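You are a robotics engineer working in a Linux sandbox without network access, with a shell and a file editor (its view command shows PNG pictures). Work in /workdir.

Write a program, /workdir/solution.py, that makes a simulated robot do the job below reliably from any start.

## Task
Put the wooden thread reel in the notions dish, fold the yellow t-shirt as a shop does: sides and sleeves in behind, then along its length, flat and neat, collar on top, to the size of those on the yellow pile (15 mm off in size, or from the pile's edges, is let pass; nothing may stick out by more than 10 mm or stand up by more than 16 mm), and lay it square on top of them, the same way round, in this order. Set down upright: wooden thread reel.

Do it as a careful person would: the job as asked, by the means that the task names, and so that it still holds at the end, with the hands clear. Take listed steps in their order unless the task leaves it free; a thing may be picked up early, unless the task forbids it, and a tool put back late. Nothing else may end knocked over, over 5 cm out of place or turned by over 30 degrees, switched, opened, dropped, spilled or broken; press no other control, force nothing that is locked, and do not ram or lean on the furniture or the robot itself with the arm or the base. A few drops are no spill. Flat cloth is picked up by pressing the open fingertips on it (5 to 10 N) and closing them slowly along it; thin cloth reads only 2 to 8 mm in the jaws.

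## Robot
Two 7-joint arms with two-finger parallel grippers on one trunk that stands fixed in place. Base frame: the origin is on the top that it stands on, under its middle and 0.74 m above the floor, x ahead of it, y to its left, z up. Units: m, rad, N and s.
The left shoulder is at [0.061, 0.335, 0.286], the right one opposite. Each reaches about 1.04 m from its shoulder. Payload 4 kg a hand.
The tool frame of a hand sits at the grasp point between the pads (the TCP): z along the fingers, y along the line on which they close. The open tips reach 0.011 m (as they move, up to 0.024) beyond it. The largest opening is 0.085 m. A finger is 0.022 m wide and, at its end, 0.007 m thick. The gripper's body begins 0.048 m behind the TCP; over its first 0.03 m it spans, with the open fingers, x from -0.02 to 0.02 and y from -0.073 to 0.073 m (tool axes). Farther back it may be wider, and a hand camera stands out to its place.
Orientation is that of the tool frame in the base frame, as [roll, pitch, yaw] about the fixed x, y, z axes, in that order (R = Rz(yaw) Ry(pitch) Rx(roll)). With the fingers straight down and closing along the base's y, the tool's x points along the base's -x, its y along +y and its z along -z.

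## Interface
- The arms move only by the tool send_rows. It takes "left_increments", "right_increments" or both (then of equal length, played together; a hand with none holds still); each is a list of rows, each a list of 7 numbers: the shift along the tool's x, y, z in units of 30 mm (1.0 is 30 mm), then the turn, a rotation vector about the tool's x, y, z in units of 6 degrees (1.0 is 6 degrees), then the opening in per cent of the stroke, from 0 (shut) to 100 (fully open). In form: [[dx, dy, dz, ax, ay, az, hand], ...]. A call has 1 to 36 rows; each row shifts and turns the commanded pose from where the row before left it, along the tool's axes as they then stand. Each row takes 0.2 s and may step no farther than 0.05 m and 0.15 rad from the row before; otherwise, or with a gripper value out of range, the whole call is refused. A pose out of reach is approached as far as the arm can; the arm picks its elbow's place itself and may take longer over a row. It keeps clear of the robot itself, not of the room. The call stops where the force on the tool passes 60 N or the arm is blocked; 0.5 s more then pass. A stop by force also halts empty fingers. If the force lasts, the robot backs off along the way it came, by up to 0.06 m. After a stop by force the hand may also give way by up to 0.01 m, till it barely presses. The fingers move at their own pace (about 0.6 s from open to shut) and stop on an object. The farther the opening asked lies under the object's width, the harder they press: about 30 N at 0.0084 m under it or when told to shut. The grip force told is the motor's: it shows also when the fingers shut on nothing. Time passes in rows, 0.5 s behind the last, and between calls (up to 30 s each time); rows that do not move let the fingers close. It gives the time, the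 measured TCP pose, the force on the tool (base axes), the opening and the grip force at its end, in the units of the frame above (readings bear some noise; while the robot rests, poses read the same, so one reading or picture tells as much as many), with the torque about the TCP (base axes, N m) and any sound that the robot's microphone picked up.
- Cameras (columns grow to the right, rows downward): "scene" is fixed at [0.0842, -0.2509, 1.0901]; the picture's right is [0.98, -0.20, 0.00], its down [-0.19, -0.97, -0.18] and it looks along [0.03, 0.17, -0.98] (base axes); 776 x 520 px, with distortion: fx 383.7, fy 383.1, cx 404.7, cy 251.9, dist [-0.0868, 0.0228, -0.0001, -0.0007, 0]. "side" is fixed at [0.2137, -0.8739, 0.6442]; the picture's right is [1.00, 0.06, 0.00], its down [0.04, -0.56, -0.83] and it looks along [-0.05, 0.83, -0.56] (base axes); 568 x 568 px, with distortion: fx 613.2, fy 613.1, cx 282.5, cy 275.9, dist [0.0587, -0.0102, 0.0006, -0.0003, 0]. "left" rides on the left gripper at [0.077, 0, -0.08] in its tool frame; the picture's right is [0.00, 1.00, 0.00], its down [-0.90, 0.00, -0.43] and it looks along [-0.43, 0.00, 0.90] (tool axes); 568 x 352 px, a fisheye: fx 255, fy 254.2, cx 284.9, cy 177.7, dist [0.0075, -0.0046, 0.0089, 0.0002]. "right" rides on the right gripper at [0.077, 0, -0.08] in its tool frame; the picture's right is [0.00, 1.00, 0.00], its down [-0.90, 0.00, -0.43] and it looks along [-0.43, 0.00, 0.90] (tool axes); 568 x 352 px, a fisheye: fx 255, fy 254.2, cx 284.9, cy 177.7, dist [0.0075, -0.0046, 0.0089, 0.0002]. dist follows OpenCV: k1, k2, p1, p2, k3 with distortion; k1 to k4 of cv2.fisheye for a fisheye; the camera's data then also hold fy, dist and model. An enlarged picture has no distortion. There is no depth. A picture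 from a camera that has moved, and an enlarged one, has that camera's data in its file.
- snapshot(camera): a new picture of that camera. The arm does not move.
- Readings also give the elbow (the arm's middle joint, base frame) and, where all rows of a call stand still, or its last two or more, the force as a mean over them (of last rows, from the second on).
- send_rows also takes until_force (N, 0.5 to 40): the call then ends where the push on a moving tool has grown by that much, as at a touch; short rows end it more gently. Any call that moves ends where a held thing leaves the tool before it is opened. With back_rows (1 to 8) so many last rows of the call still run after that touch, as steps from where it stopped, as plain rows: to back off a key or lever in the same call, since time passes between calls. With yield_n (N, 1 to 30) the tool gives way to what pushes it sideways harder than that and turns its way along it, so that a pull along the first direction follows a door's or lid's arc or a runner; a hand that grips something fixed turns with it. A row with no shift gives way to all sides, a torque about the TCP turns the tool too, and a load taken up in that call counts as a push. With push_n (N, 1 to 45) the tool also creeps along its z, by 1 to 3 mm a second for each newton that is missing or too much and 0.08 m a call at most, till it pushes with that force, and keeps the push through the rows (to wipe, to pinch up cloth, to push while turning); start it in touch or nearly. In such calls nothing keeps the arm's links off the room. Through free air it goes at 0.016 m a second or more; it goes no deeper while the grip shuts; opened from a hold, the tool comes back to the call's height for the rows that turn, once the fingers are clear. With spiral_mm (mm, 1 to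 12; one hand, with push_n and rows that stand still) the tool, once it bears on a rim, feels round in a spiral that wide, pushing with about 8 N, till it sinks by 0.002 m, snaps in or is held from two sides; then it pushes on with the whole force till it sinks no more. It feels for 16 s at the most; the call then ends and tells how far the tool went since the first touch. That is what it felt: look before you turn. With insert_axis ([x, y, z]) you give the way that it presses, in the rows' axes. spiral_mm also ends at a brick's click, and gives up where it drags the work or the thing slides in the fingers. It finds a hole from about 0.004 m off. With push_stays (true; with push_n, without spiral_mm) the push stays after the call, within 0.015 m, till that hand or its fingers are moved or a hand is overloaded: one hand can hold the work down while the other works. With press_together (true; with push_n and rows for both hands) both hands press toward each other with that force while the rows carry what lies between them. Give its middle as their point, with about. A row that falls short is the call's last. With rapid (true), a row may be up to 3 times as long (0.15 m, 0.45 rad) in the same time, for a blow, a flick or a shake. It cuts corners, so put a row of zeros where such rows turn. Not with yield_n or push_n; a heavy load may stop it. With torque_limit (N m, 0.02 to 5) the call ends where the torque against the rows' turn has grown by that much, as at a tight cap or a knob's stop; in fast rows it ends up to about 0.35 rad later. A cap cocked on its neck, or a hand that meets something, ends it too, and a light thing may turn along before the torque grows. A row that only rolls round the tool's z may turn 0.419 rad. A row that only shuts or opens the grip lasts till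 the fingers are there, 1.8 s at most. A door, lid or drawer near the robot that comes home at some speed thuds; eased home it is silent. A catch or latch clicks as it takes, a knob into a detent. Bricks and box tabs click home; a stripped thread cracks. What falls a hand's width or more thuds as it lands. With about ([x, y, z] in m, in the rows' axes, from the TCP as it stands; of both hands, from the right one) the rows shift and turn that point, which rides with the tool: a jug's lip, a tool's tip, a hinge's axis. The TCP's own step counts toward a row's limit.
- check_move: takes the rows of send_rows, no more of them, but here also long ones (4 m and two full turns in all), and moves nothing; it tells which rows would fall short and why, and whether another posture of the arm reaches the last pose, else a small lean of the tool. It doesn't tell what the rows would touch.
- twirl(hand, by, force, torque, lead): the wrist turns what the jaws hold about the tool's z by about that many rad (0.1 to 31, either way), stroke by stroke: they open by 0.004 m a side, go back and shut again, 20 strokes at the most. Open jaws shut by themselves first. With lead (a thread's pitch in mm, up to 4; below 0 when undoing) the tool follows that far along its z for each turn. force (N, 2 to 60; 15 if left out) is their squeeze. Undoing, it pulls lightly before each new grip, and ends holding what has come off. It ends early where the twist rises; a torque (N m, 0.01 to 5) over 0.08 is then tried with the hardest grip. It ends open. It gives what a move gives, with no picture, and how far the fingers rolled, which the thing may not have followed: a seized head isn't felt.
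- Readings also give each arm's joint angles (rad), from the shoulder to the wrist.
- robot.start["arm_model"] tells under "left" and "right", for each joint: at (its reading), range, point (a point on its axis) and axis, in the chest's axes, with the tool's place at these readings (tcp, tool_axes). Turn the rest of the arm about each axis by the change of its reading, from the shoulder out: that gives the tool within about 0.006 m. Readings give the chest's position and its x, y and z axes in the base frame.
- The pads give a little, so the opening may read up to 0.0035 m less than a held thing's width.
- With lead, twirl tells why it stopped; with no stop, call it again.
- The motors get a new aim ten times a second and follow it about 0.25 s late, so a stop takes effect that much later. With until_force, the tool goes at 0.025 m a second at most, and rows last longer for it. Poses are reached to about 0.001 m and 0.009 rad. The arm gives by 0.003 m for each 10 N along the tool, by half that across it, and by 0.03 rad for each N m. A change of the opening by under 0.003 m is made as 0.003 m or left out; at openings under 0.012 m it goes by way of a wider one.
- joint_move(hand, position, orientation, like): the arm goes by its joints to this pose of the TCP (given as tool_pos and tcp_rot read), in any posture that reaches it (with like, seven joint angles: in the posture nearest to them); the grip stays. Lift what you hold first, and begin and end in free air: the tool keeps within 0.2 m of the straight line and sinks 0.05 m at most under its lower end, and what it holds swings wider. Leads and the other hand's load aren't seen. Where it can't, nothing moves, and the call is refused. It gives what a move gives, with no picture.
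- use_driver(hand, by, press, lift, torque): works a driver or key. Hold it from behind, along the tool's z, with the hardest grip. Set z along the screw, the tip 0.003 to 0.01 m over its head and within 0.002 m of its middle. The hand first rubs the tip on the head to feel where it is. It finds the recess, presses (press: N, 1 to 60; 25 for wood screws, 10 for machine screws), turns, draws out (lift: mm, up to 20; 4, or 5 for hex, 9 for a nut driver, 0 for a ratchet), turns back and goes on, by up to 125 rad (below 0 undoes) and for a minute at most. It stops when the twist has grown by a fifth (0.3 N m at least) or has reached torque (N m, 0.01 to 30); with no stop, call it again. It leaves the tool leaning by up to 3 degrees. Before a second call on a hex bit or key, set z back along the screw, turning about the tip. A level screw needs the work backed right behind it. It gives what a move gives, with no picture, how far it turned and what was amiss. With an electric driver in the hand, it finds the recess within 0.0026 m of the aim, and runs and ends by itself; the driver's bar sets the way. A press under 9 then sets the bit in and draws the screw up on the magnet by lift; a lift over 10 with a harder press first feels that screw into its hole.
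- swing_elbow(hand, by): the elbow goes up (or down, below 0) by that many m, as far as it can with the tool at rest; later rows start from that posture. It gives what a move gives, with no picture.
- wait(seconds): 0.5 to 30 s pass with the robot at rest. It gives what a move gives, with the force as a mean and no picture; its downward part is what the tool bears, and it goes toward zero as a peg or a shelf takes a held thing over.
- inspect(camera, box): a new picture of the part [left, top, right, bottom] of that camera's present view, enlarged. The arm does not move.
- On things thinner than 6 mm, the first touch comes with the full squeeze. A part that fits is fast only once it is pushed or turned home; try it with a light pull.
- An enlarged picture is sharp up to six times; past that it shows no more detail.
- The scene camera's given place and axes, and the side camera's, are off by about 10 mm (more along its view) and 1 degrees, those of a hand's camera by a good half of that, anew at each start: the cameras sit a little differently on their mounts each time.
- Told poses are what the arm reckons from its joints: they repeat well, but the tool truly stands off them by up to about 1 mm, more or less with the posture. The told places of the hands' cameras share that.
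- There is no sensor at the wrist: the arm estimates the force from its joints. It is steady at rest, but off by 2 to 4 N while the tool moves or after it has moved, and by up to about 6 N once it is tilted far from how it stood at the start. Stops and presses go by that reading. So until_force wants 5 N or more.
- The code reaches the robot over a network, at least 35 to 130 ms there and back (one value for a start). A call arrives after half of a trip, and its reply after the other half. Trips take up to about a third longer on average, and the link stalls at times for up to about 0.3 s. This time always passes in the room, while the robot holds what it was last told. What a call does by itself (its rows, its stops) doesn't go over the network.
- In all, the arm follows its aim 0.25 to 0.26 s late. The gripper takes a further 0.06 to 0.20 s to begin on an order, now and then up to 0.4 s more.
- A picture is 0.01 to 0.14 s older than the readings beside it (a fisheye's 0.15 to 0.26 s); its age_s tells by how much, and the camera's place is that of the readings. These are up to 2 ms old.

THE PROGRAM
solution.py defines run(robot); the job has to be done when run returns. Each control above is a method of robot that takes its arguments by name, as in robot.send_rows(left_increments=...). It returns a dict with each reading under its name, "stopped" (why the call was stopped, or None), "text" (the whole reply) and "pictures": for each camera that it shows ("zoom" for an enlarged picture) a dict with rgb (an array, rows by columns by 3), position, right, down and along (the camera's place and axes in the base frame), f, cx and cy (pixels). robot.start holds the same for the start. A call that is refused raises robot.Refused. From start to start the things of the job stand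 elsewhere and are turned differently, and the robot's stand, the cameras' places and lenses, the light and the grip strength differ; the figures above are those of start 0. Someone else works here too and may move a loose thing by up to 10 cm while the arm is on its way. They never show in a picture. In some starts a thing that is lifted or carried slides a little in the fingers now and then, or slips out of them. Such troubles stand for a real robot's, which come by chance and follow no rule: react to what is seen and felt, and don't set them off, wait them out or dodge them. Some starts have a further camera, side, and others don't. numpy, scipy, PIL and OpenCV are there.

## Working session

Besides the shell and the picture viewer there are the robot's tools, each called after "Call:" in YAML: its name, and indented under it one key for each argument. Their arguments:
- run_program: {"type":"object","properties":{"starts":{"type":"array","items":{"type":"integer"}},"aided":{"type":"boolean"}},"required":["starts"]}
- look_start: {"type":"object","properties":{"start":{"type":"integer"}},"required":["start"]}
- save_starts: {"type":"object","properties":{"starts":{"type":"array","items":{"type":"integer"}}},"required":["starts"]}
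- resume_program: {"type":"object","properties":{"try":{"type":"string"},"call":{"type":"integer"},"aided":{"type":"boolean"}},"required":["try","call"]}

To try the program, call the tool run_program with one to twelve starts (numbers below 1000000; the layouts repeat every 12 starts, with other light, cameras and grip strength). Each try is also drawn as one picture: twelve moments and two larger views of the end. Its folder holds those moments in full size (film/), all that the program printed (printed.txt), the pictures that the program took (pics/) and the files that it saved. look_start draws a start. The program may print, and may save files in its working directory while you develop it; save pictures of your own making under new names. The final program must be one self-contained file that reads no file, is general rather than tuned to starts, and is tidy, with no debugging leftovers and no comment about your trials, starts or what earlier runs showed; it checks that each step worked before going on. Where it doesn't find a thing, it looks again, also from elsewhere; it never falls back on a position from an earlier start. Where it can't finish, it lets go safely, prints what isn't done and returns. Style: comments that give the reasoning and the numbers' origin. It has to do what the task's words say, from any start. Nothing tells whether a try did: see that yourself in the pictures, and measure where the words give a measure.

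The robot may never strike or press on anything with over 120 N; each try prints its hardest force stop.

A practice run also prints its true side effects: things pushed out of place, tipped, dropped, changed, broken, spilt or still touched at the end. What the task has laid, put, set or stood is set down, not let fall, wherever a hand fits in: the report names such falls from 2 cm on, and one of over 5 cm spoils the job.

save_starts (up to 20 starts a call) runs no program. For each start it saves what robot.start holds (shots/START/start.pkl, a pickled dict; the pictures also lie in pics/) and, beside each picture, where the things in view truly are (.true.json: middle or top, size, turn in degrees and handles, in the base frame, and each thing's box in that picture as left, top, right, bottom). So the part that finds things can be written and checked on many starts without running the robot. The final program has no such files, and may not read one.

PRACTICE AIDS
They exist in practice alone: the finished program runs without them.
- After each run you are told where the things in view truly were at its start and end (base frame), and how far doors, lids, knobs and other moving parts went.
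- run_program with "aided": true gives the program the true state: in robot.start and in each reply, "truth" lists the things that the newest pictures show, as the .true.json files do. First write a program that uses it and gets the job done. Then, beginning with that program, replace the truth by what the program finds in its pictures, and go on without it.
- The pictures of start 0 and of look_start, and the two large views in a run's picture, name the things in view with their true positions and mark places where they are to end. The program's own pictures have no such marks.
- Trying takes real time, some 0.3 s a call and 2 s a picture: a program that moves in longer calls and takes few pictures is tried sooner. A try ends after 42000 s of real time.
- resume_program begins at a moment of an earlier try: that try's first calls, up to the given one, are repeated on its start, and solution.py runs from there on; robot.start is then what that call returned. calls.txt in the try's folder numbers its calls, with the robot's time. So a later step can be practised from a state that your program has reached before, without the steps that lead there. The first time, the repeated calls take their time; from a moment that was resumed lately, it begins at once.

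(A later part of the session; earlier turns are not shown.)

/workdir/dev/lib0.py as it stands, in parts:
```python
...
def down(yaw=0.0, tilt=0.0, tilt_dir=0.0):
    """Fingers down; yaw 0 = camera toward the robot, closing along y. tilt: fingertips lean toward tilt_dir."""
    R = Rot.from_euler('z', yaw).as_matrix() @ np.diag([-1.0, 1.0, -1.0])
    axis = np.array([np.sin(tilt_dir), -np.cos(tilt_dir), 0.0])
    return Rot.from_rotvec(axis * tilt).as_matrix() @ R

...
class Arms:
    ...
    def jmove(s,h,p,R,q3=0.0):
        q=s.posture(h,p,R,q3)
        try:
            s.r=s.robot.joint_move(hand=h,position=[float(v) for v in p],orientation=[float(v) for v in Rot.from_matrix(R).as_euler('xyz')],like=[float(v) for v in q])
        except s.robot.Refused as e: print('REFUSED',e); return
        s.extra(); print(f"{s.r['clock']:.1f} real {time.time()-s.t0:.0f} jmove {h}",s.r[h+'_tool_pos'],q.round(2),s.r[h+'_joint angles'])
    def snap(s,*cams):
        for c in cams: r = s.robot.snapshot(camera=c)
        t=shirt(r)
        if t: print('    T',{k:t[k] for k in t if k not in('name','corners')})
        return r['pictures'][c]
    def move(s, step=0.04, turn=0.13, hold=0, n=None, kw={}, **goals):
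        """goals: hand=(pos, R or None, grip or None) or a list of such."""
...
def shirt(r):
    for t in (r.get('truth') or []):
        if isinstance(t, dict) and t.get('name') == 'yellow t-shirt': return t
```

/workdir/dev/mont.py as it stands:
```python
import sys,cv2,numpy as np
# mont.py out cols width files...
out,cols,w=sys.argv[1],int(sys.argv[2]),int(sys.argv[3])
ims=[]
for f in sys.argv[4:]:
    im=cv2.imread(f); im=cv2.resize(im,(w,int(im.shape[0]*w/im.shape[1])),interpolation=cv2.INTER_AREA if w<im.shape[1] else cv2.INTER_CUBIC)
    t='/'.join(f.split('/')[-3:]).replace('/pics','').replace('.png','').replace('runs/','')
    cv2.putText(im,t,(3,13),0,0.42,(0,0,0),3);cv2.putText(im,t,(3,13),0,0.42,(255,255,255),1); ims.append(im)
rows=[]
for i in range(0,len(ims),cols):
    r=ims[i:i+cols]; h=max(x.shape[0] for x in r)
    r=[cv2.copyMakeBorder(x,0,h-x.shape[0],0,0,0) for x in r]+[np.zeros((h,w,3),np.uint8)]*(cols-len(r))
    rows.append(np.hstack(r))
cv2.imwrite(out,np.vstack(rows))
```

```bash
cd /workdir; cat > dev/last.sh <<'E'
#!/bin/bash
# last.sh cols width : montage of the pictures of the newest run
R=$(ls -d /workdir/runs/* | tail -1); cd /workdir
python3 dev/mont.py pics/a.png ${1:-4} ${2:-400} $(ls $R/pics/*.png | grep -v /000_ | grep -E "${3:-.}")
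E
chmod +x dev/last.sh; dev/last.sh; cat runs/004*/printed.txt
```

```text
7.2 real 5 jmove right [0.4006, -0.6001, 0.2497] [-0.69  0.35 -0.02  1.62  0.01  1.17  0.07] [-0.684, 0.353, -0.016, 1.616, 0.007, 1.175, 0.072]
13.9 real 10 jmove left [0.3, -0.2001, 0.2002] [ 1.11  0.73 -0.07  1.13  0.05  1.28  0.39] [1.096, 0.735, -0.096, 1.126, 0.066, 1.285, 0.389]
15.1 real 11 left at [ 0.2506 -0.2704  0.1995] err [ 0.6 -0.4 -0.5] 0.3deg F [0.1, 0.5, -0.1] gap 0.0851 gf 0.0 q [1.229, 0.869, -0.089, 0.862, 0.072, 1.415, 0.269]
    T {'centre': [0.242, -0.264, 0.029], 'top_z': 0.093, 'own_corners': [[0.301, -0.241, 0.002], [0.281, -0.305, 0.002], [0.249, -0.35, 0.004], [0.218, -0.237, 0.001]], 'lies_open': 0.22, 'neck': [0.234, -0.325, 0.027]}
16.5 real 13 left at [ 0.2346 -0.3055  0.1203] err [-0.4 -0.5  0.3] 0.2deg F [0.2, 0.5, 0.6] gap 0.0508 gf 0.1 q [1.271, 1.014, -0.087, 0.815, 0.077, 1.319, 0.232]
    T {'centre': [0.242, -0.264, 0.029], 'top_z': 0.093, 'own_corners': [[0.301, -0.241, 0.002], [0.281, -0.305, 0.002], [0.249, -0.35, 0.004], [0.218, -0.237, 0.001]], 'lies_open': 0.22, 'neck': [0.234, -0.325, 0.027]}
17.9 real 22 left at [ 0.2355 -0.3051  0.0452] err [ 0.5 -0.1  0.2] 0.0deg F [0.2, -0.3, 0.4] gap 0.0508 gf 0.2 q [1.265, 1.091, -0.087, 0.895, 0.084, 1.162, 0.227]
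    T {'centre': [0.242, -0.268, 0.023], 'top_z': 0.079, 'own_corners': [[0.301, -0.241, 0.002], [0.282, -0.307, 0.001], [0.249, -0.353, 0.004], [0.218, -0.237, 0.001]], 'lies_open': 0.22, 'neck': [0.234, -0.328, 0.022]}
30.1 real 184 left at [ 0.2356 -0.3049  0.0455] err [0.1 0.2 0.3] 0.0deg F [0.6, -0.3, 0.0] gap 0.0063 gf 20.1 q [1.267, 1.089, -0.087, 0.897, 0.084, 1.161, 0.227]
    T {'centre': [0.24, -0.267, 0.022], 'top_z': 0.077, 'own_corners': [[0.301, -0.241, 0.002], [0.281, -0.306, 0.002], [0.246, -0.356, 0.002], [0.218, -0.237, 0.001]], 'lies_open': 0.22, 'neck': [0.238, -0.33, 0.026]}
32.5 real 216 left at [ 0.279  -0.1984  0.2489] err [-1.   1.6 -1.1] 0.4deg F [0.4, 0.3, -0.4] gap 0.0063 gf 20.4 q [1.129, 0.677, -0.094, 1.075, 0.059, 1.391, 0.353]
    T {'centre': [0.274, -0.191, 0.119], 'top_z': 0.254, 'own_corners': [[0.299, -0.21, 0.002], [0.269, -0.276, 0.008], [0.285, -0.259, 0.176], [0.232, -0.222, 0.024]], 'lies_open': 0.14, 'neck': [0.281, -0.224, 0.229]}
34.6 real 248 left at [ 0.3003 -0.1305  0.4206] err [ 0.3 -0.5  0.6] 0.0deg F [-0.3, -0.9, -1.7] gap 0.0063 gf 20.4 q [1.044, 0.543, -0.105, 0.761, 0.056, 1.838, 0.449]
    T {'centre': [0.291, -0.114, 0.277], 'top_z': 0.423, 'own_corners': [[0.253, -0.115, 0.095], [0.324, -0.125, 0.12], [0.306, -0.189, 0.346], [0.3, -0.14, 0.186]], 'lies_open': 0.11, 'neck': [0.301, -0.156, 0.4]}
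36.4 real 272 left at [ 0.2997 -0.15    0.5199] err [-0.3  0.  -0.1] 0.2deg F [1.4, -0.9, 0.5] gap 0.0059 gf 19.9 q [1.0, 0.14, -0.138, 1.199, 0.042, 1.206, 0.438]
    T {'centre': [0.3, -0.155, 0.369], 'top_z': 0.523, 'own_corners': [[0.271, -0.152, 0.179], [0.334, -0.184, 0.211], [0.307, -0.231, 0.469], [0.29, -0.203, 0.291]], 'lies_open': 0.1, 'neck': [0.302, -0.185, 0.514]}
```

View /workdir/pics/a.png

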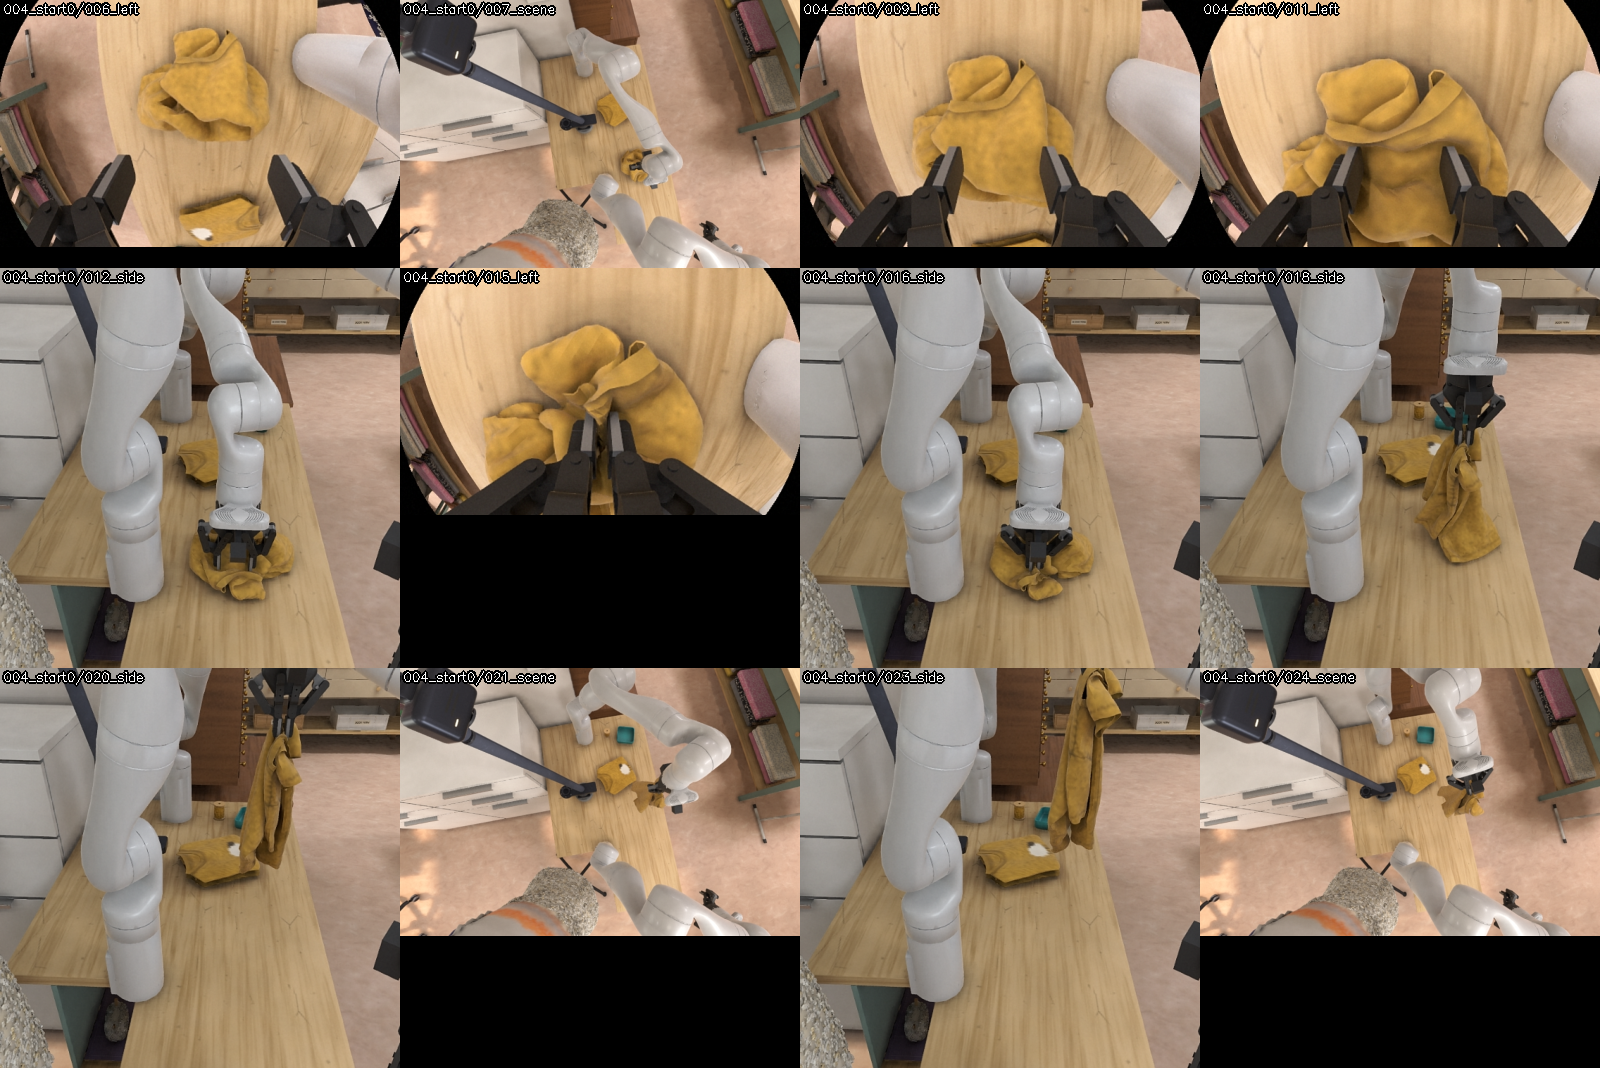

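```bash
cd /workdir
cat >> dev/lib0.py <<'E'
def frame(z, x):
    z=np.array(z,float); z/=np.linalg.norm(z); x=np.array(x,float); x-=z*(x@z); x/=np.linalg.norm(x)
    return np.column_stack([x,np.cross(z,x),z])
def look_pose(eye, target, up=(0,0,1)):
    """Tool pose that puts the hand camera at eye looking at target, the picture's up toward `up`."""
    eye=np.array(eye,float); a=np.array(target,float)-eye; a/=np.linalg.norm(a)
    d=-np.array(up,float); d-=a*(d@a); d/=np.linalg.norm(d); r=np.cross(d,a)
    C=np.array([[0,1,0],[-0.9028,0,-0.43],[-0.43,0,0.9028]]).T
    R=np.column_stack([r,d,a])@C.T; R=Rot.from_matrix(R).as_matrix()
    return eye-R@np.array([0.077,0,-0.08]),R
E
cat > dev/e3.py <<'E'
def run(robot):
    A = Arms(robot); snap=A.snap
    t=shirt(robot.start); oc=np.array(t['own_corners']); c=np.array(t['centre']); nk=np.array(t['neck'])
    print('WALL',time.strftime('%H:%M:%S'))
    k={0.4055:0,0.3743:1,0.4371:2,0.3558:3}[round(robot.start['right_tool_pos'][0],4)]
    A.jmove('right',(0.40, -0.60, 0.25), down(np.pi-0.6))
    A.jmove('left',(0.3, -0.15, 0.2), down(np.pi/2))
    if k==0: g=oc[2]+[0,0.008,0]; g[2]=0.018
    if k==1: g=c.copy(); g[2]=0.04
    if k==2: g=np.array(t['corners'][2])*0.85+c*0.15; g[2]=0.022
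    if k==3: g=np.array(t['corners'][0])*0.85+c*0.15; g[2]=0.025
    A.move(left=((g[0],g[1],0.13), down(np.pi/2),70))
    snap('left')
    A.move(left=(g,None), step=0.03)
    A.move(left=(None, None, 0))
    Rh=down(np.pi/2,1.0,-1.1)
    A.move(left=[((0.28,-0.2,0.25),None),((0.32,-0.15,0.55),Rh)], right=[(None,None),look_pose((0.45,-0.58,0.35),(0.32,-0.15,0.28))])
    snap('right','scene','side')
    t0=time.time(); robot.wait(seconds=1); print('wait',time.time()-t0)
    t0=time.time(); robot.wait(seconds=1); print('wait',time.time()-t0)
    snap('right')
    print('WALL',time.strftime('%H:%M:%S'))
E
cat dev/lib0.py dev/e3.py > solution.py
```

```text
(no output)
```

Call:
run_program:
  starts: [0,1,2,4]
  aided: true

```text
start 0: the program ran to its end; ended at 33 s after 13 calls; force stops 0; side effects: sheep shirt is still touched; picture: runs/005_start0/film.png
truly, at the start (base frame, m): wooden thread reel middle [0.191, 0.326, 0.025], turned 66.0 degrees; notions dish top [0.297, 0.296, 0.004], turned 75.0 degrees; yellow t-shirt middle [0.242, -0.264, 0.029], its own corners (two of the hem, then the upper outer ends) [[0.301, -0.241, 0.002], [0.281, -0.305, 0.002], [0.249, -0.35, 0.004], [0.218, -0.237, 0.001]], the middle of its top edge [0.234, -0.325, 0.027], 22% lying open; notions dish middle [0.297, 0.296, 0.014], turned 75.0 degrees; folded yellow t-shirt middle [0.192, 0.058, 0.03], turned 111.0 degrees; folded yellow t-shirt middle [0.196, 0.063, 0.01], turned 109.0 degrees
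truly, at the end (base frame, m): wooden thread reel middle [0.191, 0.326, 0.025], turned 66.0 degrees; notions dish top [0.297, 0.296, 0.004], turned 75.0 degrees; yellow t-shirt middle [0.333, -0.154, 0.372], its own corners (two of the hem, then the upper outer ends) [[0.308, -0.132, 0.144], [0.387, -0.228, 0.285], [0.328, -0.167, 0.542], [0.354, -0.199, 0.293]], the middle of its top edge [0.328, -0.159, 0.525], 10% lying open
WALL 19:05:17
7.2 real 4 jmove right [0.4, -0.6001, 0.2502] [-0.69  0.35 -0.02  1.62  0.01  1.17  0.07] [-0.682, 0.347, -0.012, 1.621, 0.005, 1.169, 0.068]
13.9 real 9 jmove left [0.3003, -0.1501, 0.1997] [ 1.06  0.63 -0.09  1.33  0.06  1.19  0.42] [1.03, 0.632, -0.133, 1.326, 0.084, 1.19, 0.403]
15.7 real 10 left at [ 0.2494 -0.3427  0.1305] err [ 0.4 -0.7  0.5] 0.3deg F [1.3, -0.8, 0.2] gap 0.0598 gf 0.0 q [1.279, 1.152, -0.08, 0.476, 0.077, 1.511, 0.253]
    T {'centre': [0.242, -0.264, 0.029], 'top_z': 0.093, 'own_corners': [[0.301, -0.241, 0.002], [0.281, -0.305, 0.002], [0.249, -0.35, 0.004], [0.218, -0.237, 0.001]], 'lies_open': 0.22, 'neck': [0.234, -0.325, 0.027]}
17.2 real 19 left at [ 0.2491 -0.3426  0.0225] err [ 0.1 -0.6  4.5] 0.3deg F [0.4, 0.8, 5.0] gap 0.0605 gf 0.7 q [1.272, 1.232, -0.084, 0.648, 0.082, 1.255, 0.246]
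22.8 real 133 left at [ 0.2508 -0.3442  0.027 ] err [ 1.7 -1.6  4.5] 0.5deg F [0.7, 0.0, 10.8] gap 0.0088 gf 12.6 q [1.274, 1.23, -0.08, 0.634, 0.086, 1.267, 0.241]
29.4 real 247 left at [ 0.3226 -0.1501  0.5422] err [ 2.6 -0.1 -7.8] 0.5deg F [1.3, -1.6, 1.7] gap 0.008 gf 10.3 q [0.894, -0.058, -0.129, 1.609, -0.134, 0.604, 0.618]
29.4 real 247 right at [ 0.4211 -0.4855  0.2992] err [-0.3  0.   0.1] 0.1deg F [-3.7, 3.2, -1.5] gap 0.0851 gf 0.1 q [-1.203, 1.614, -1.34, 1.063, -0.288, 2.046, 1.677]
    T {'centre': [0.332, -0.154, 0.372], 'top_z': 0.551, 'own_corners': [[0.308, -0.132, 0.144], [0.385, -0.229, 0.285], [0.328, -0.167, 0.542], [0.354, -0.199, 0.293]], 'lies_open': 0.1, 'neck': [0.328, -0.159, 0.525]}
wait 17.831907033920288
wait 16.310566663742065
    T {'centre': [0.333, -0.154, 0.372], 'top_z': 0.551, 'own_corners': [[0.308, -0.132, 0.144], [0.387, -0.228, 0.285], [0.328, -0.167, 0.542], [0.354, -0.199, 0.293]], 'lies_open': 0.1, 'neck': [0.328, -0.159, 0.525]}
WALL 19:10:06

start 1: the program ran to its end; ended at 31 s after 13 calls; force stops 0; side effects: sheep shirt is still touched; picture: runs/005_start1/film.png
truly, at the start (base frame, m): wooden thread reel middle [0.17, 0.37, 0.025], turned 100.0 degrees; notions dish top [0.285, 0.368, 0.004], turned 99.0 degrees; yellow t-shirt middle [0.216, -0.143, 0.029], its own corners (two of the hem, then the upper outer ends) [[0.271, -0.112, 0.002], [0.26, -0.178, 0.002], [0.234, -0.227, 0.004], [0.189, -0.119, 0.001]], the middle of its top edge [0.216, -0.204, 0.027], 22% lying open; red thread drawer middle [0.195, 0.6, 0.262], slid to 0.0 (shut 0.0, open 0.129); red bobbins drawer middle [0.195, 0.6, 0.354], slid to 0.0 (shut 0.0, open 0.129); red beads drawer middle [0.195, 0.6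, 0.17], slid to 0.0 (shut 0.0, open 0.129); pink thread drawer middle [0.195, 0.715, 0.262], slid to 0.0 (shut 0.0, open 0.129); pink bobbins drawer middle [0.195, 0.715, 0.354], slid to 0.0 (shut 0.0, open 0.129); pink beads drawer middle [0.195, 0.715, 0.17], slid to 0.0 (shut 0.0, open 0.129); folded yellow t-shirt middle [0.228, 0.125, 0.03], turned 73.0 degrees; red buttons drawer middle [0.195, 0.6, 0.078], slid to 0.0 (shut 0.0, open 0.129); folded yellow t-shirt middle [0.238, 0.131, 0.01], turned 71.0 degrees; pink buttons drawer middle [0.195, 0.715, 0.078], slid to 0.0 (shut 0.0, open 0.129); notions dish middle [0.285, 0.368, 0.014], turned 99.0 degrees
truly, at the end (base frame, m): wooden thread reel middle [0.17, 0.37, 0.025], turned 100.0 degrees; notions dish top [0.285, 0.368, 0.004], turned 99.0 degrees; yellow t-shirt middle [0.324, -0.183, 0.46], its own corners (two of the hem, then the upper outer ends) [[0.36, -0.184, 0.308], [0.37, -0.195, 0.385], [0.313, -0.251, 0.507], [0.284, -0.225, 0.334]], the middle of its top edge [0.306, -0.225, 0.56], 12% lying open
truly, parts that move: red thread drawer slides from 0 (shut) to 129 (open) mm: 0 at the start, 0 to 0 on the way, 0 at the end; red bobbins drawer slides from 0 (shut) to 129 (open) mm: 0 at the start, 0 to 0 on the way, 0 at the end; red beads drawer slides from 0 (shut) to 129 (open) mm: 0 at the start, 0 to 0 on the way, 0 at the end; pink thread drawer slides from 0 (shut) to 129 (open) mm: 0 at the start, 0 to 0 on the way, 0 at the end; pink bobbins drawer slides from 0 (shut) to 129 (open) mm: 0 at the start, 0 to 0 on the way, 0 at the end; pink beads drawer slides from 0 (shut) to 129 (open) mm: 0 at the start, 0 to 0 on the way, 0 at the end; red buttons drawer slides from 0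 (shut) to 129 (open) mm: 0 at the start, 0 to 0 on the way, 0 at the end; pink buttons drawer slides from 0 (shut) to 129 (open) mm: 0 at the start, 0 to 0 on the way, 0 at the end
WALL 19:05:17
7.2 real 5 jmove right [0.3999, -0.6003, 0.2501] [-0.69  0.35 -0.02  1.62  0.01  1.17  0.07] [-0.649, 0.351, 0.033, 1.618, -0.01, 1.176, 0.082]
16.0 real 11 jmove left [0.2998, -0.1498, 0.1999] [ 1.06  0.63 -0.09  1.33  0.06  1.19  0.42] [1.04, 0.628, -0.117, 1.33, 0.077, 1.189, 0.405]
17.4 real 12 left at [ 0.2159 -0.143   0.1303] err [-0.1  0.   0.3] 0.3deg F [-0.9, -0.4, 0.4] gap 0.06 gf 0.2 q [1.166, 0.632, -0.131, 1.583, 0.091, 0.934, 0.25]
    T {'centre': [0.216, -0.143, 0.029], 'top_z': 0.093, 'own_corners': [[0.271, -0.112, 0.002], [0.26, -0.178, 0.002], [0.234, -0.227, 0.004], [0.189, -0.119, 0.001]], 'lies_open': 0.22, 'neck': [0.216, -0.204, 0.027]}
18.8 real 24 left at [ 0.216  -0.1434  0.0405] err [ 0.  -0.4  0.5] 0.2deg F [-0.3, 0.7, 3.5] gap 0.06 gf 0.5 q [1.173, 0.777, -0.119, 1.656, 0.119, 0.716, 0.23]
21.7 real 66 left at [ 0.2163 -0.1431  0.0408] err [0.3 0.3 0.3] 0.3deg F [-2.5, 0.4, 2.6] gap 0.0084 gf 39.2 q [1.185, 0.775, -0.096, 1.656, 0.094, 0.717, 0.244]
27.9 real 198 left at [ 0.3183 -0.1504  0.5492] err [-1.7 -0.4 -0.8] 0.5deg F [-0.3, 1.8, -2.0] gap 0.0081 gf 37.1 q [0.915, -0.066, -0.119, 1.604, -0.117, 0.606, 0.6]
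27.9 real 198 right at [ 0.4206 -0.4854  0.299 ] err [-0.8  0.1 -0.1] 0.5deg F [4.5, 1.9, -4.1] gap 0.0853 gf 0.1 q [-1.199, 1.613, -1.34, 1.059, -0.288, 2.053, 1.682]
    T {'centre': [0.323, -0.182, 0.46], 'top_z': 0.574, 'own_corners': [[0.359, -0.182, 0.308], [0.371, -0.195, 0.385], [0.313, -0.251, 0.507], [0.282, -0.225, 0.334]], 'lies_open': 0.12, 'neck': [0.306, -0.225, 0.56]}
wait 27.545028924942017
wait 24.777761936187744
    T {'centre': [0.324, -0.183, 0.46], 'top_z': 0.574, 'own_corners': [[0.36, -0.184, 0.308], [0.37, -0.195, 0.385], [0.313, -0.251, 0.507], [0.284, -0.225, 0.334]], 'lies_open': 0.12, 'neck': [0.306, -0.225, 0.56]}
WALL 19:09:36

start 2: the program ran to its end; ended at 30 s after 13 calls; force stops 0; side effects: sheep shirt is still touched; picture: runs/005_start2/film.png
truly, at the start (base frame, m): wooden thread reel middle [0.176, 0.341, 0.025], turned 52.0 degrees; notions dish top [0.313, 0.347, 0.004], turned 57.0 degrees; yellow t-shirt middle [0.192, -0.18, 0.029], its own corners (two of the hem, then the upper outer ends) [[0.248, -0.148, 0.002], [0.237, -0.214, 0.002], [0.212, -0.264, 0.004], [0.165, -0.157, 0.001]], the middle of its top edge [0.194, -0.242, 0.027], 21% lying open; folded yellow t-shirt middle [0.218, 0.117, 0.03], turned 105.0 degrees; folded yellow t-shirt middle [0.222, 0.121, 0.01], turned 102.0 degrees
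truly, at the end (base frame, m): wooden thread reel middle [0.176, 0.341, 0.025], turned 52.0 degrees; notions dish top [0.313, 0.347, 0.004], turned 57.0 degrees; yellow t-shirt middle [0.321, -0.191, 0.387], its own corners (two of the hem, then the upper outer ends) [[0.354, -0.215, 0.471], [0.359, -0.239, 0.518], [0.296, -0.222, 0.269], [0.346, -0.228, 0.228]], the middle of its top edge [0.243, -0.186, 0.251], 10% lying open
WALL 19:05:18
8.8 real 6 jmove right [0.4003, -0.6, 0.2503] [-0.69  0.35 -0.02  1.62  0.01  1.17  0.07] [-0.663, 0.353, 0.012, 1.614, -0.002, 1.178, 0.077]
15.5 real 10 jmove left [0.2994, -0.1498, 0.1997] [ 1.06  0.63 -0.09  1.33  0.06  1.19  0.42] [1.07, 0.625, -0.061, 1.333, 0.037, 1.185, 0.435]
16.4 real 11 left at [ 0.2828 -0.1348  0.1296] err [ 0.7 -0.7 -0.4] 0.2deg F [2.1, 0.5, 4.6] gap 0.0592 gf 0.1 q [1.079, 0.66, -0.07, 1.52, 0.049, 0.963, 0.412]
    T {'centre': [0.192, -0.18, 0.029], 'top_z': 0.093, 'own_corners': [[0.248, -0.148, 0.002], [0.237, -0.214, 0.002], [0.212, -0.264, 0.004], [0.165, -0.157, 0.001]], 'lies_open': 0.21, 'neck': [0.194, -0.242, 0.027]}
17.9 real 19 left at [ 0.2833 -0.1341  0.0243] err [1.2 0.  2.3] 0.1deg F [2.3, 1.9, 7.6] gap 0.0595 gf 1.2 q [1.077, 0.827, -0.068, 1.602, 0.07, 0.712, 0.4]
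19.9 real 42 left at [ 0.2825 -0.1358  0.0282] err [-0.8 -1.7  3.9] 0.7deg F [-0.4, 1.1, 12.4] gap 0.0073 gf 21.0 q [1.084, 0.819, -0.065, 1.607, 0.075, 0.709, 0.394]
26.2 real 126 left at [ 0.3218 -0.1513  0.544 ] err [ 1.8 -1.3 -6. ] 0.7deg F [0.5, 1.4, 3.9] gap 0.0067 gf 20.2 q [0.944, -0.058, -0.098, 1.602, -0.075, 0.609, 0.559]
26.2 real 126 right at [ 0.4211 -0.4858  0.2984] err [-0.3 -0.3 -0.7] 0.2deg F [0.6, 1.1, -5.7] gap 0.0853 gf 0.0 q [-1.199, 1.611, -1.332, 1.059, -0.293, 2.053, 1.686]
    T {'centre': [0.32, -0.19, 0.387], 'top_z': 0.568, 'own_corners': [[0.354, -0.214, 0.471], [0.359, -0.238, 0.518], [0.294, -0.222, 0.269], [0.345, -0.229, 0.228]], 'lies_open': 0.1, 'neck': [0.242, -0.184, 0.251]}
wait 17.65559411048889
wait 20.961604833602905
    T {'centre': [0.321, -0.191, 0.387], 'top_z': 0.567, 'own_corners': [[0.354, -0.215, 0.471], [0.359, -0.239, 0.518], [0.296, -0.222, 0.269], [0.346, -0.228, 0.228]], 'lies_open': 0.1, 'neck': [0.243, -0.186, 0.251]}
WALL 19:08:10

start 4: the program ran to its end; ended at 30 s after 13 calls; force stops 0; side effects: sheep shirt is still touched; picture: runs/005_start4/film.png
truly, at the start (base frame, m): wooden thread reel middle [0.171, 0.362, 0.025], turned 81.0 degrees; notions dish top [0.338, 0.361, 0.004], turned 90.0 degrees; yellow t-shirt middle [0.244, -0.195, 0.029], its own corners (two of the hem, then the upper outer ends) [[0.301, -0.166, 0.002], [0.287, -0.232, 0.002], [0.26, -0.28, 0.004], [0.217, -0.171, 0.001]], the middle of its top edge [0.242, -0.257, 0.027], 21% lying open; folded yellow t-shirt middle [0.228, 0.122, 0.03], turned 98.0 degrees; folded yellow t-shirt middle [0.233, 0.126, 0.01], turned 96.0 degrees; notions dish middle [0.338, 0.361, 0.014], turned 90.0 degrees
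truly, at the end (base frame, m): wooden thread reel middle [0.171, 0.362, 0.025], turned 81.0 degrees; notions dish top [0.338, 0.361, 0.004], turned 90.0 degrees; yellow t-shirt middle [0.334, -0.151, 0.428], its own corners (two of the hem, then the upper outer ends) [[0.287, -0.134, 0.279], [0.347, -0.154, 0.262], [0.365, -0.152, 0.338], [0.31, -0.197, 0.41]], the middle of its top edge [0.329, -0.214, 0.519], 13% lying open
WALL 19:05:17
7.4 real 5 jmove right [0.3999, -0.6, 0.2503] [-0.69  0.35 -0.02  1.62  0.01  1.17  0.07] [-0.658, 0.349, 0.019, 1.618, -0.005, 1.175, 0.079]
14.1 real 9 jmove left [0.2999, -0.1499, 0.2003] [ 1.06  0.63 -0.09  1.33  0.06  1.19  0.42] [1.051, 0.628, -0.094, 1.328, 0.059, 1.19, 0.419]
15.7 real 11 left at [ 0.1722 -0.2224  0.1293] err [ 0.5 -0.2 -0.7] 0.2deg F [0.3, -1.1, -0.8] gap 0.0597 gf 0.0 q [1.314, 0.761, -0.101, 1.319, 0.082, 1.063, 0.143]
    T {'centre': [0.244, -0.195, 0.029], 'top_z': 0.093, 'own_corners': [[0.301, -0.166, 0.002], [0.287, -0.232, 0.002], [0.26, -0.28, 0.004], [0.217, -0.171, 0.001]], 'lies_open': 0.21, 'neck': [0.242, -0.257, 0.027]}
17.4 real 22 left at [ 0.1709 -0.2221  0.0258] err [-0.8  0.1  0.8] 0.1deg F [0.4, -2.0, 0.1] gap 0.0599 gf 0.3 q [1.318, 0.906, -0.094, 1.405, 0.103, 0.833, 0.127]
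19.2 real 48 left at [ 0.1722 -0.2235  0.0293] err [ 1.3 -1.4  3.5] 0.4deg F [1.4, -1.5, 4.4] gap 0.0041 gf 40.5 q [1.316, 0.902, -0.096, 1.401, 0.101, 0.836, 0.127]
25.8 real 150 left at [ 0.3191 -0.1515  0.5469] err [-0.9 -1.5 -3.1] 0.5deg F [-2.1, -0.3, -3.1] gap 0.0041 gf 40.0 q [0.901, -0.061, -0.134, 1.6, -0.112, 0.611, 0.595]
25.8 real 150 right at [ 0.4217 -0.4855  0.2984] err [ 0.3  0.  -0.7] 0.2deg F [1.1, 2.1, -0.4] gap 0.0853 gf 0.0 q [-1.203, 1.607, -1.321, 1.065, -0.3, 2.047, 1.691]
    T {'centre': [0.334, -0.151, 0.429], 'top_z': 0.561, 'own_corners': [[0.286, -0.133, 0.28], [0.346, -0.153, 0.262], [0.365, -0.152, 0.338], [0.31, -0.197, 0.41]], 'lies_open': 0.13, 'neck': [0.329, -0.214, 0.519]}
wait 22.597361087799072
wait 23.5584933757782
    T {'centre': [0.334, -0.151, 0.428], 'top_z': 0.561, 'own_corners': [[0.287, -0.134, 0.279], [0.347, -0.154, 0.262], [0.365, -0.152, 0.338], [0.31, -0.197, 0.41]], 'lies_open': 0.13, 'neck': [0.329, -0.214, 0.519]}
WALL 19:08:44
```

```bash
cd /workdir; ls runs; for r in $(ls -d runs/* | tail -4); do echo $r; cut -c1-230 $r/printed.txt; done; python3 dev/mont.py pics/a.png 5 380 $(for r in $(ls -d runs/* | tail -4); do ls $r/pics/*.png | grep -v /000_; done)
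```

```text
002_start0
003_start0
004_start0
005_start0
005_start1
005_start2
005_start4
runs/005_start0
WALL 19:05:17
7.2 real 4 jmove right [0.4, -0.6001, 0.2502] [-0.69  0.35 -0.02  1.62  0.01  1.17  0.07] [-0.682, 0.347, -0.012, 1.621, 0.005, 1.169, 0.068]
13.9 real 9 jmove left [0.3003, -0.1501, 0.1997] [ 1.06  0.63 -0.09  1.33  0.06  1.19  0.42] [1.03, 0.632, -0.133, 1.326, 0.084, 1.19, 0.403]
15.7 real 10 left at [ 0.2494 -0.3427  0.1305] err [ 0.4 -0.7  0.5] 0.3deg F [1.3, -0.8, 0.2] gap 0.0598 gf 0.0 q [1.279, 1.152, -0.08, 0.476, 0.077, 1.511, 0.253]
    T {'centre': [0.242, -0.264, 0.029], 'top_z': 0.093, 'own_corners': [[0.301, -0.241, 0.002], [0.281, -0.305, 0.002], [0.249, -0.35, 0.004], [0.218, -0.237, 0.001]], 'lies_open': 0.22, 'neck': [0.234, -0.325, 0.027]}
17.2 real 19 left at [ 0.2491 -0.3426  0.0225] err [ 0.1 -0.6  4.5] 0.3deg F [0.4, 0.8, 5.0] gap 0.0605 gf 0.7 q [1.272, 1.232, -0.084, 0.648, 0.082, 1.255, 0.246]
22.8 real 133 left at [ 0.2508 -0.3442  0.027 ] err [ 1.7 -1.6  4.5] 0.5deg F [0.7, 0.0, 10.8] gap 0.0088 gf 12.6 q [1.274, 1.23, -0.08, 0.634, 0.086, 1.267, 0.241]
29.4 real 247 left at [ 0.3226 -0.1501  0.5422] err [ 2.6 -0.1 -7.8] 0.5deg F [1.3, -1.6, 1.7] gap 0.008 gf 10.3 q [0.894, -0.058, -0.129, 1.609, -0.134, 0.604, 0.618]
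29.4 real 247 right at [ 0.4211 -0.4855  0.2992] err [-0.3  0.   0.1] 0.1deg F [-3.7, 3.2, -1.5] gap 0.0851 gf 0.1 q [-1.203, 1.614, -1.34, 1.063, -0.288, 2.046, 1.677]
    T {'centre': [0.332, -0.154, 0.372], 'top_z': 0.551, 'own_corners': [[0.308, -0.132, 0.144], [0.385, -0.229, 0.285], [0.328, -0.167, 0.542], [0.354, -0.199, 0.293]], 'lies_open': 0.1, 'neck': [0.328, -0.159, 0.525]}
wait 17.831907033920288
wait 16.310566663742065
    T {'centre': [0.333, -0.154, 0.372], 'top_z': 0.551, 'own_corners': [[0.308, -0.132, 0.144], [0.387, -0.228, 0.285], [0.328, -0.167, 0.542], [0.354, -0.199, 0.293]], 'lies_open': 0.1, 'neck': [0.328, -0.159, 0.525]}
WALL 19:10:06
runs/005_start1
WALL 19:05:17
7.2 real 5 jmove right [0.3999, -0.6003, 0.2501] [-0.69  0.35 -0.02  1.62  0.01  1.17  0.07] [-0.649, 0.351, 0.033, 1.618, -0.01, 1.176, 0.082]
16.0 real 11 jmove left [0.2998, -0.1498, 0.1999] [ 1.06  0.63 -0.09  1.33  0.06  1.19  0.42] [1.04, 0.628, -0.117, 1.33, 0.077, 1.189, 0.405]
17.4 real 12 left at [ 0.2159 -0.143   0.1303] err [-0.1  0.   0.3] 0.3deg F [-0.9, -0.4, 0.4] gap 0.06 gf 0.2 q [1.166, 0.632, -0.131, 1.583, 0.091, 0.934, 0.25]
    T {'centre': [0.216, -0.143, 0.029], 'top_z': 0.093, 'own_corners': [[0.271, -0.112, 0.002], [0.26, -0.178, 0.002], [0.234, -0.227, 0.004], [0.189, -0.119, 0.001]], 'lies_open': 0.22, 'neck': [0.216, -0.204, 0.027]}
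18.8 real 24 left at [ 0.216  -0.1434  0.0405] err [ 0.  -0.4  0.5] 0.2deg F [-0.3, 0.7, 3.5] gap 0.06 gf 0.5 q [1.173, 0.777, -0.119, 1.656, 0.119, 0.716, 0.23]
21.7 real 66 left at [ 0.2163 -0.1431  0.0408] err [0.3 0.3 0.3] 0.3deg F [-2.5, 0.4, 2.6] gap 0.0084 gf 39.2 q [1.185, 0.775, -0.096, 1.656, 0.094, 0.717, 0.244]
27.9 real 198 left at [ 0.3183 -0.1504  0.5492] err [-1.7 -0.4 -0.8] 0.5deg F [-0.3, 1.8, -2.0] gap 0.0081 gf 37.1 q [0.915, -0.066, -0.119, 1.604, -0.117, 0.606, 0.6]
27.9 real 198 right at [ 0.4206 -0.4854  0.299 ] err [-0.8  0.1 -0.1] 0.5deg F [4.5, 1.9, -4.1] gap 0.0853 gf 0.1 q [-1.199, 1.613, -1.34, 1.059, -0.288, 2.053, 1.682]
    T {'centre': [0.323, -0.182, 0.46], 'top_z': 0.574, 'own_corners': [[0.359, -0.182, 0.308], [0.371, -0.195, 0.385], [0.313, -0.251, 0.507], [0.282, -0.225, 0.334]], 'lies_open': 0.12, 'neck': [0.306, -0.225, 0.56]}
wait 27.545028924942017
wait 24.777761936187744
    T {'centre': [0.324, -0.183, 0.46], 'top_z': 0.574, 'own_corners': [[0.36, -0.184, 0.308], [0.37, -0.195, 0.385], [0.313, -0.251, 0.507], [0.284, -0.225, 0.334]], 'lies_open': 0.12, 'neck': [0.306, -0.225, 0.56]}
WALL 19:09:36
runs/005_start2
WALL 19:05:18
8.8 real 6 jmove right [0.4003, -0.6, 0.2503] [-0.69  0.35 -0.02  1.62  0.01  1.17  0.07] [-0.663, 0.353, 0.012, 1.614, -0.002, 1.178, 0.077]
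15.5 real 10 jmove left [0.2994, -0.1498, 0.1997] [ 1.06  0.63 -0.09  1.33  0.06  1.19  0.42] [1.07, 0.625, -0.061, 1.333, 0.037, 1.185, 0.435]
16.4 real 11 left at [ 0.2828 -0.1348  0.1296] err [ 0.7 -0.7 -0.4] 0.2deg F [2.1, 0.5, 4.6] gap 0.0592 gf 0.1 q [1.079, 0.66, -0.07, 1.52, 0.049, 0.963, 0.412]
    T {'centre': [0.192, -0.18, 0.029], 'top_z': 0.093, 'own_corners': [[0.248, -0.148, 0.002], [0.237, -0.214, 0.002], [0.212, -0.264, 0.004], [0.165, -0.157, 0.001]], 'lies_open': 0.21, 'neck': [0.194, -0.242, 0.027]}
17.9 real 19 left at [ 0.2833 -0.1341  0.0243] err [1.2 0.  2.3] 0.1deg F [2.3, 1.9, 7.6] gap 0.0595 gf 1.2 q [1.077, 0.827, -0.068, 1.602, 0.07, 0.712, 0.4]
19.9 real 42 left at [ 0.2825 -0.1358  0.0282] err [-0.8 -1.7  3.9] 0.7deg F [-0.4, 1.1, 12.4] gap 0.0073 gf 21.0 q [1.084, 0.819, -0.065, 1.607, 0.075, 0.709, 0.394]
26.2 real 126 left at [ 0.3218 -0.1513  0.544 ] err [ 1.8 -1.3 -6. ] 0.7deg F [0.5, 1.4, 3.9] gap 0.0067 gf 20.2 q [0.944, -0.058, -0.098, 1.602, -0.075, 0.609, 0.559]
26.2 real 126 right at [ 0.4211 -0.4858  0.2984] err [-0.3 -0.3 -0.7] 0.2deg F [0.6, 1.1, -5.7] gap 0.0853 gf 0.0 q [-1.199, 1.611, -1.332, 1.059, -0.293, 2.053, 1.686]
    T {'centre': [0.32, -0.19, 0.387], 'top_z': 0.568, 'own_corners': [[0.354, -0.214, 0.471], [0.359, -0.238, 0.518], [0.294, -0.222, 0.269], [0.345, -0.229, 0.228]], 'lies_open': 0.1, 'neck': [0.242, -0.184, 0.251]}
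wait 17.65559411048889
wait 20.961604833602905
    T {'centre': [0.321, -0.191, 0.387], 'top_z': 0.567, 'own_corners': [[0.354, -0.215, 0.471], [0.359, -0.239, 0.518], [0.296, -0.222, 0.269], [0.346, -0.228, 0.228]], 'lies_open': 0.1, 'neck': [0.243, -0.186, 0.251]}
WALL 19:08:10
runs/005_start4
WALL 19:05:17
7.4 real 5 jmove right [0.3999, -0.6, 0.2503] [-0.69  0.35 -0.02  1.62  0.01  1.17  0.07] [-0.658, 0.349, 0.019, 1.618, -0.005, 1.175, 0.079]
14.1 real 9 jmove left [0.2999, -0.1499, 0.2003] [ 1.06  0.63 -0.09  1.33  0.06  1.19  0.42] [1.051, 0.628, -0.094, 1.328, 0.059, 1.19, 0.419]
15.7 real 11 left at [ 0.1722 -0.2224  0.1293] err [ 0.5 -0.2 -0.7] 0.2deg F [0.3, -1.1, -0.8] gap 0.0597 gf 0.0 q [1.314, 0.761, -0.101, 1.319, 0.082, 1.063, 0.143]
    T {'centre': [0.244, -0.195, 0.029], 'top_z': 0.093, 'own_corners': [[0.301, -0.166, 0.002], [0.287, -0.232, 0.002], [0.26, -0.28, 0.004], [0.217, -0.171, 0.001]], 'lies_open': 0.21, 'neck': [0.242, -0.257, 0.027]}
17.4 real 22 left at [ 0.1709 -0.2221  0.0258] err [-0.8  0.1  0.8] 0.1deg F [0.4, -2.0, 0.1] gap 0.0599 gf 0.3 q [1.318, 0.906, -0.094, 1.405, 0.103, 0.833, 0.127]
19.2 real 48 left at [ 0.1722 -0.2235  0.0293] err [ 1.3 -1.4  3.5] 0.4deg F [1.4, -1.5, 4.4] gap 0.0041 gf 40.5 q [1.316, 0.902, -0.096, 1.401, 0.101, 0.836, 0.127]
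25.8 real 150 left at [ 0.3191 -0.1515  0.5469] err [-0.9 -1.5 -3.1] 0.5deg F [-2.1, -0.3, -3.1] gap 0.0041 gf 40.0 q [0.901, -0.061, -0.134, 1.6, -0.112, 0.611, 0.595]
25.8 real 150 right at [ 0.4217 -0.4855  0.2984] err [ 0.3  0.  -0.7] 0.2deg F [1.1, 2.1, -0.4] gap 0.0853 gf 0.0 q [-1.203, 1.607, -1.321, 1.065, -0.3, 2.047, 1.691]
    T {'centre': [0.334, -0.151, 0.429], 'top_z': 0.561, 'own_corners': [[0.286, -0.133, 0.28], [0.346, -0.153, 0.262], [0.365, -0.152, 0.338], [0.31, -0.197, 0.41]], 'lies_open': 0.13, 'neck': [0.329, -0.214, 0.519]}
wait 22.597361087799072
wait 23.5584933757782
    T {'centre': [0.334, -0.151, 0.428], 'top_z': 0.561, 'own_corners': [[0.287, -0.134, 0.279], [0.347, -0.154, 0.262], [0.365, -0.152, 0.338], [0.31, -0.197, 0.41]], 'lies_open': 0.13, 'neck': [0.329, -0.214, 0.519]}
WALL 19:08:44
```

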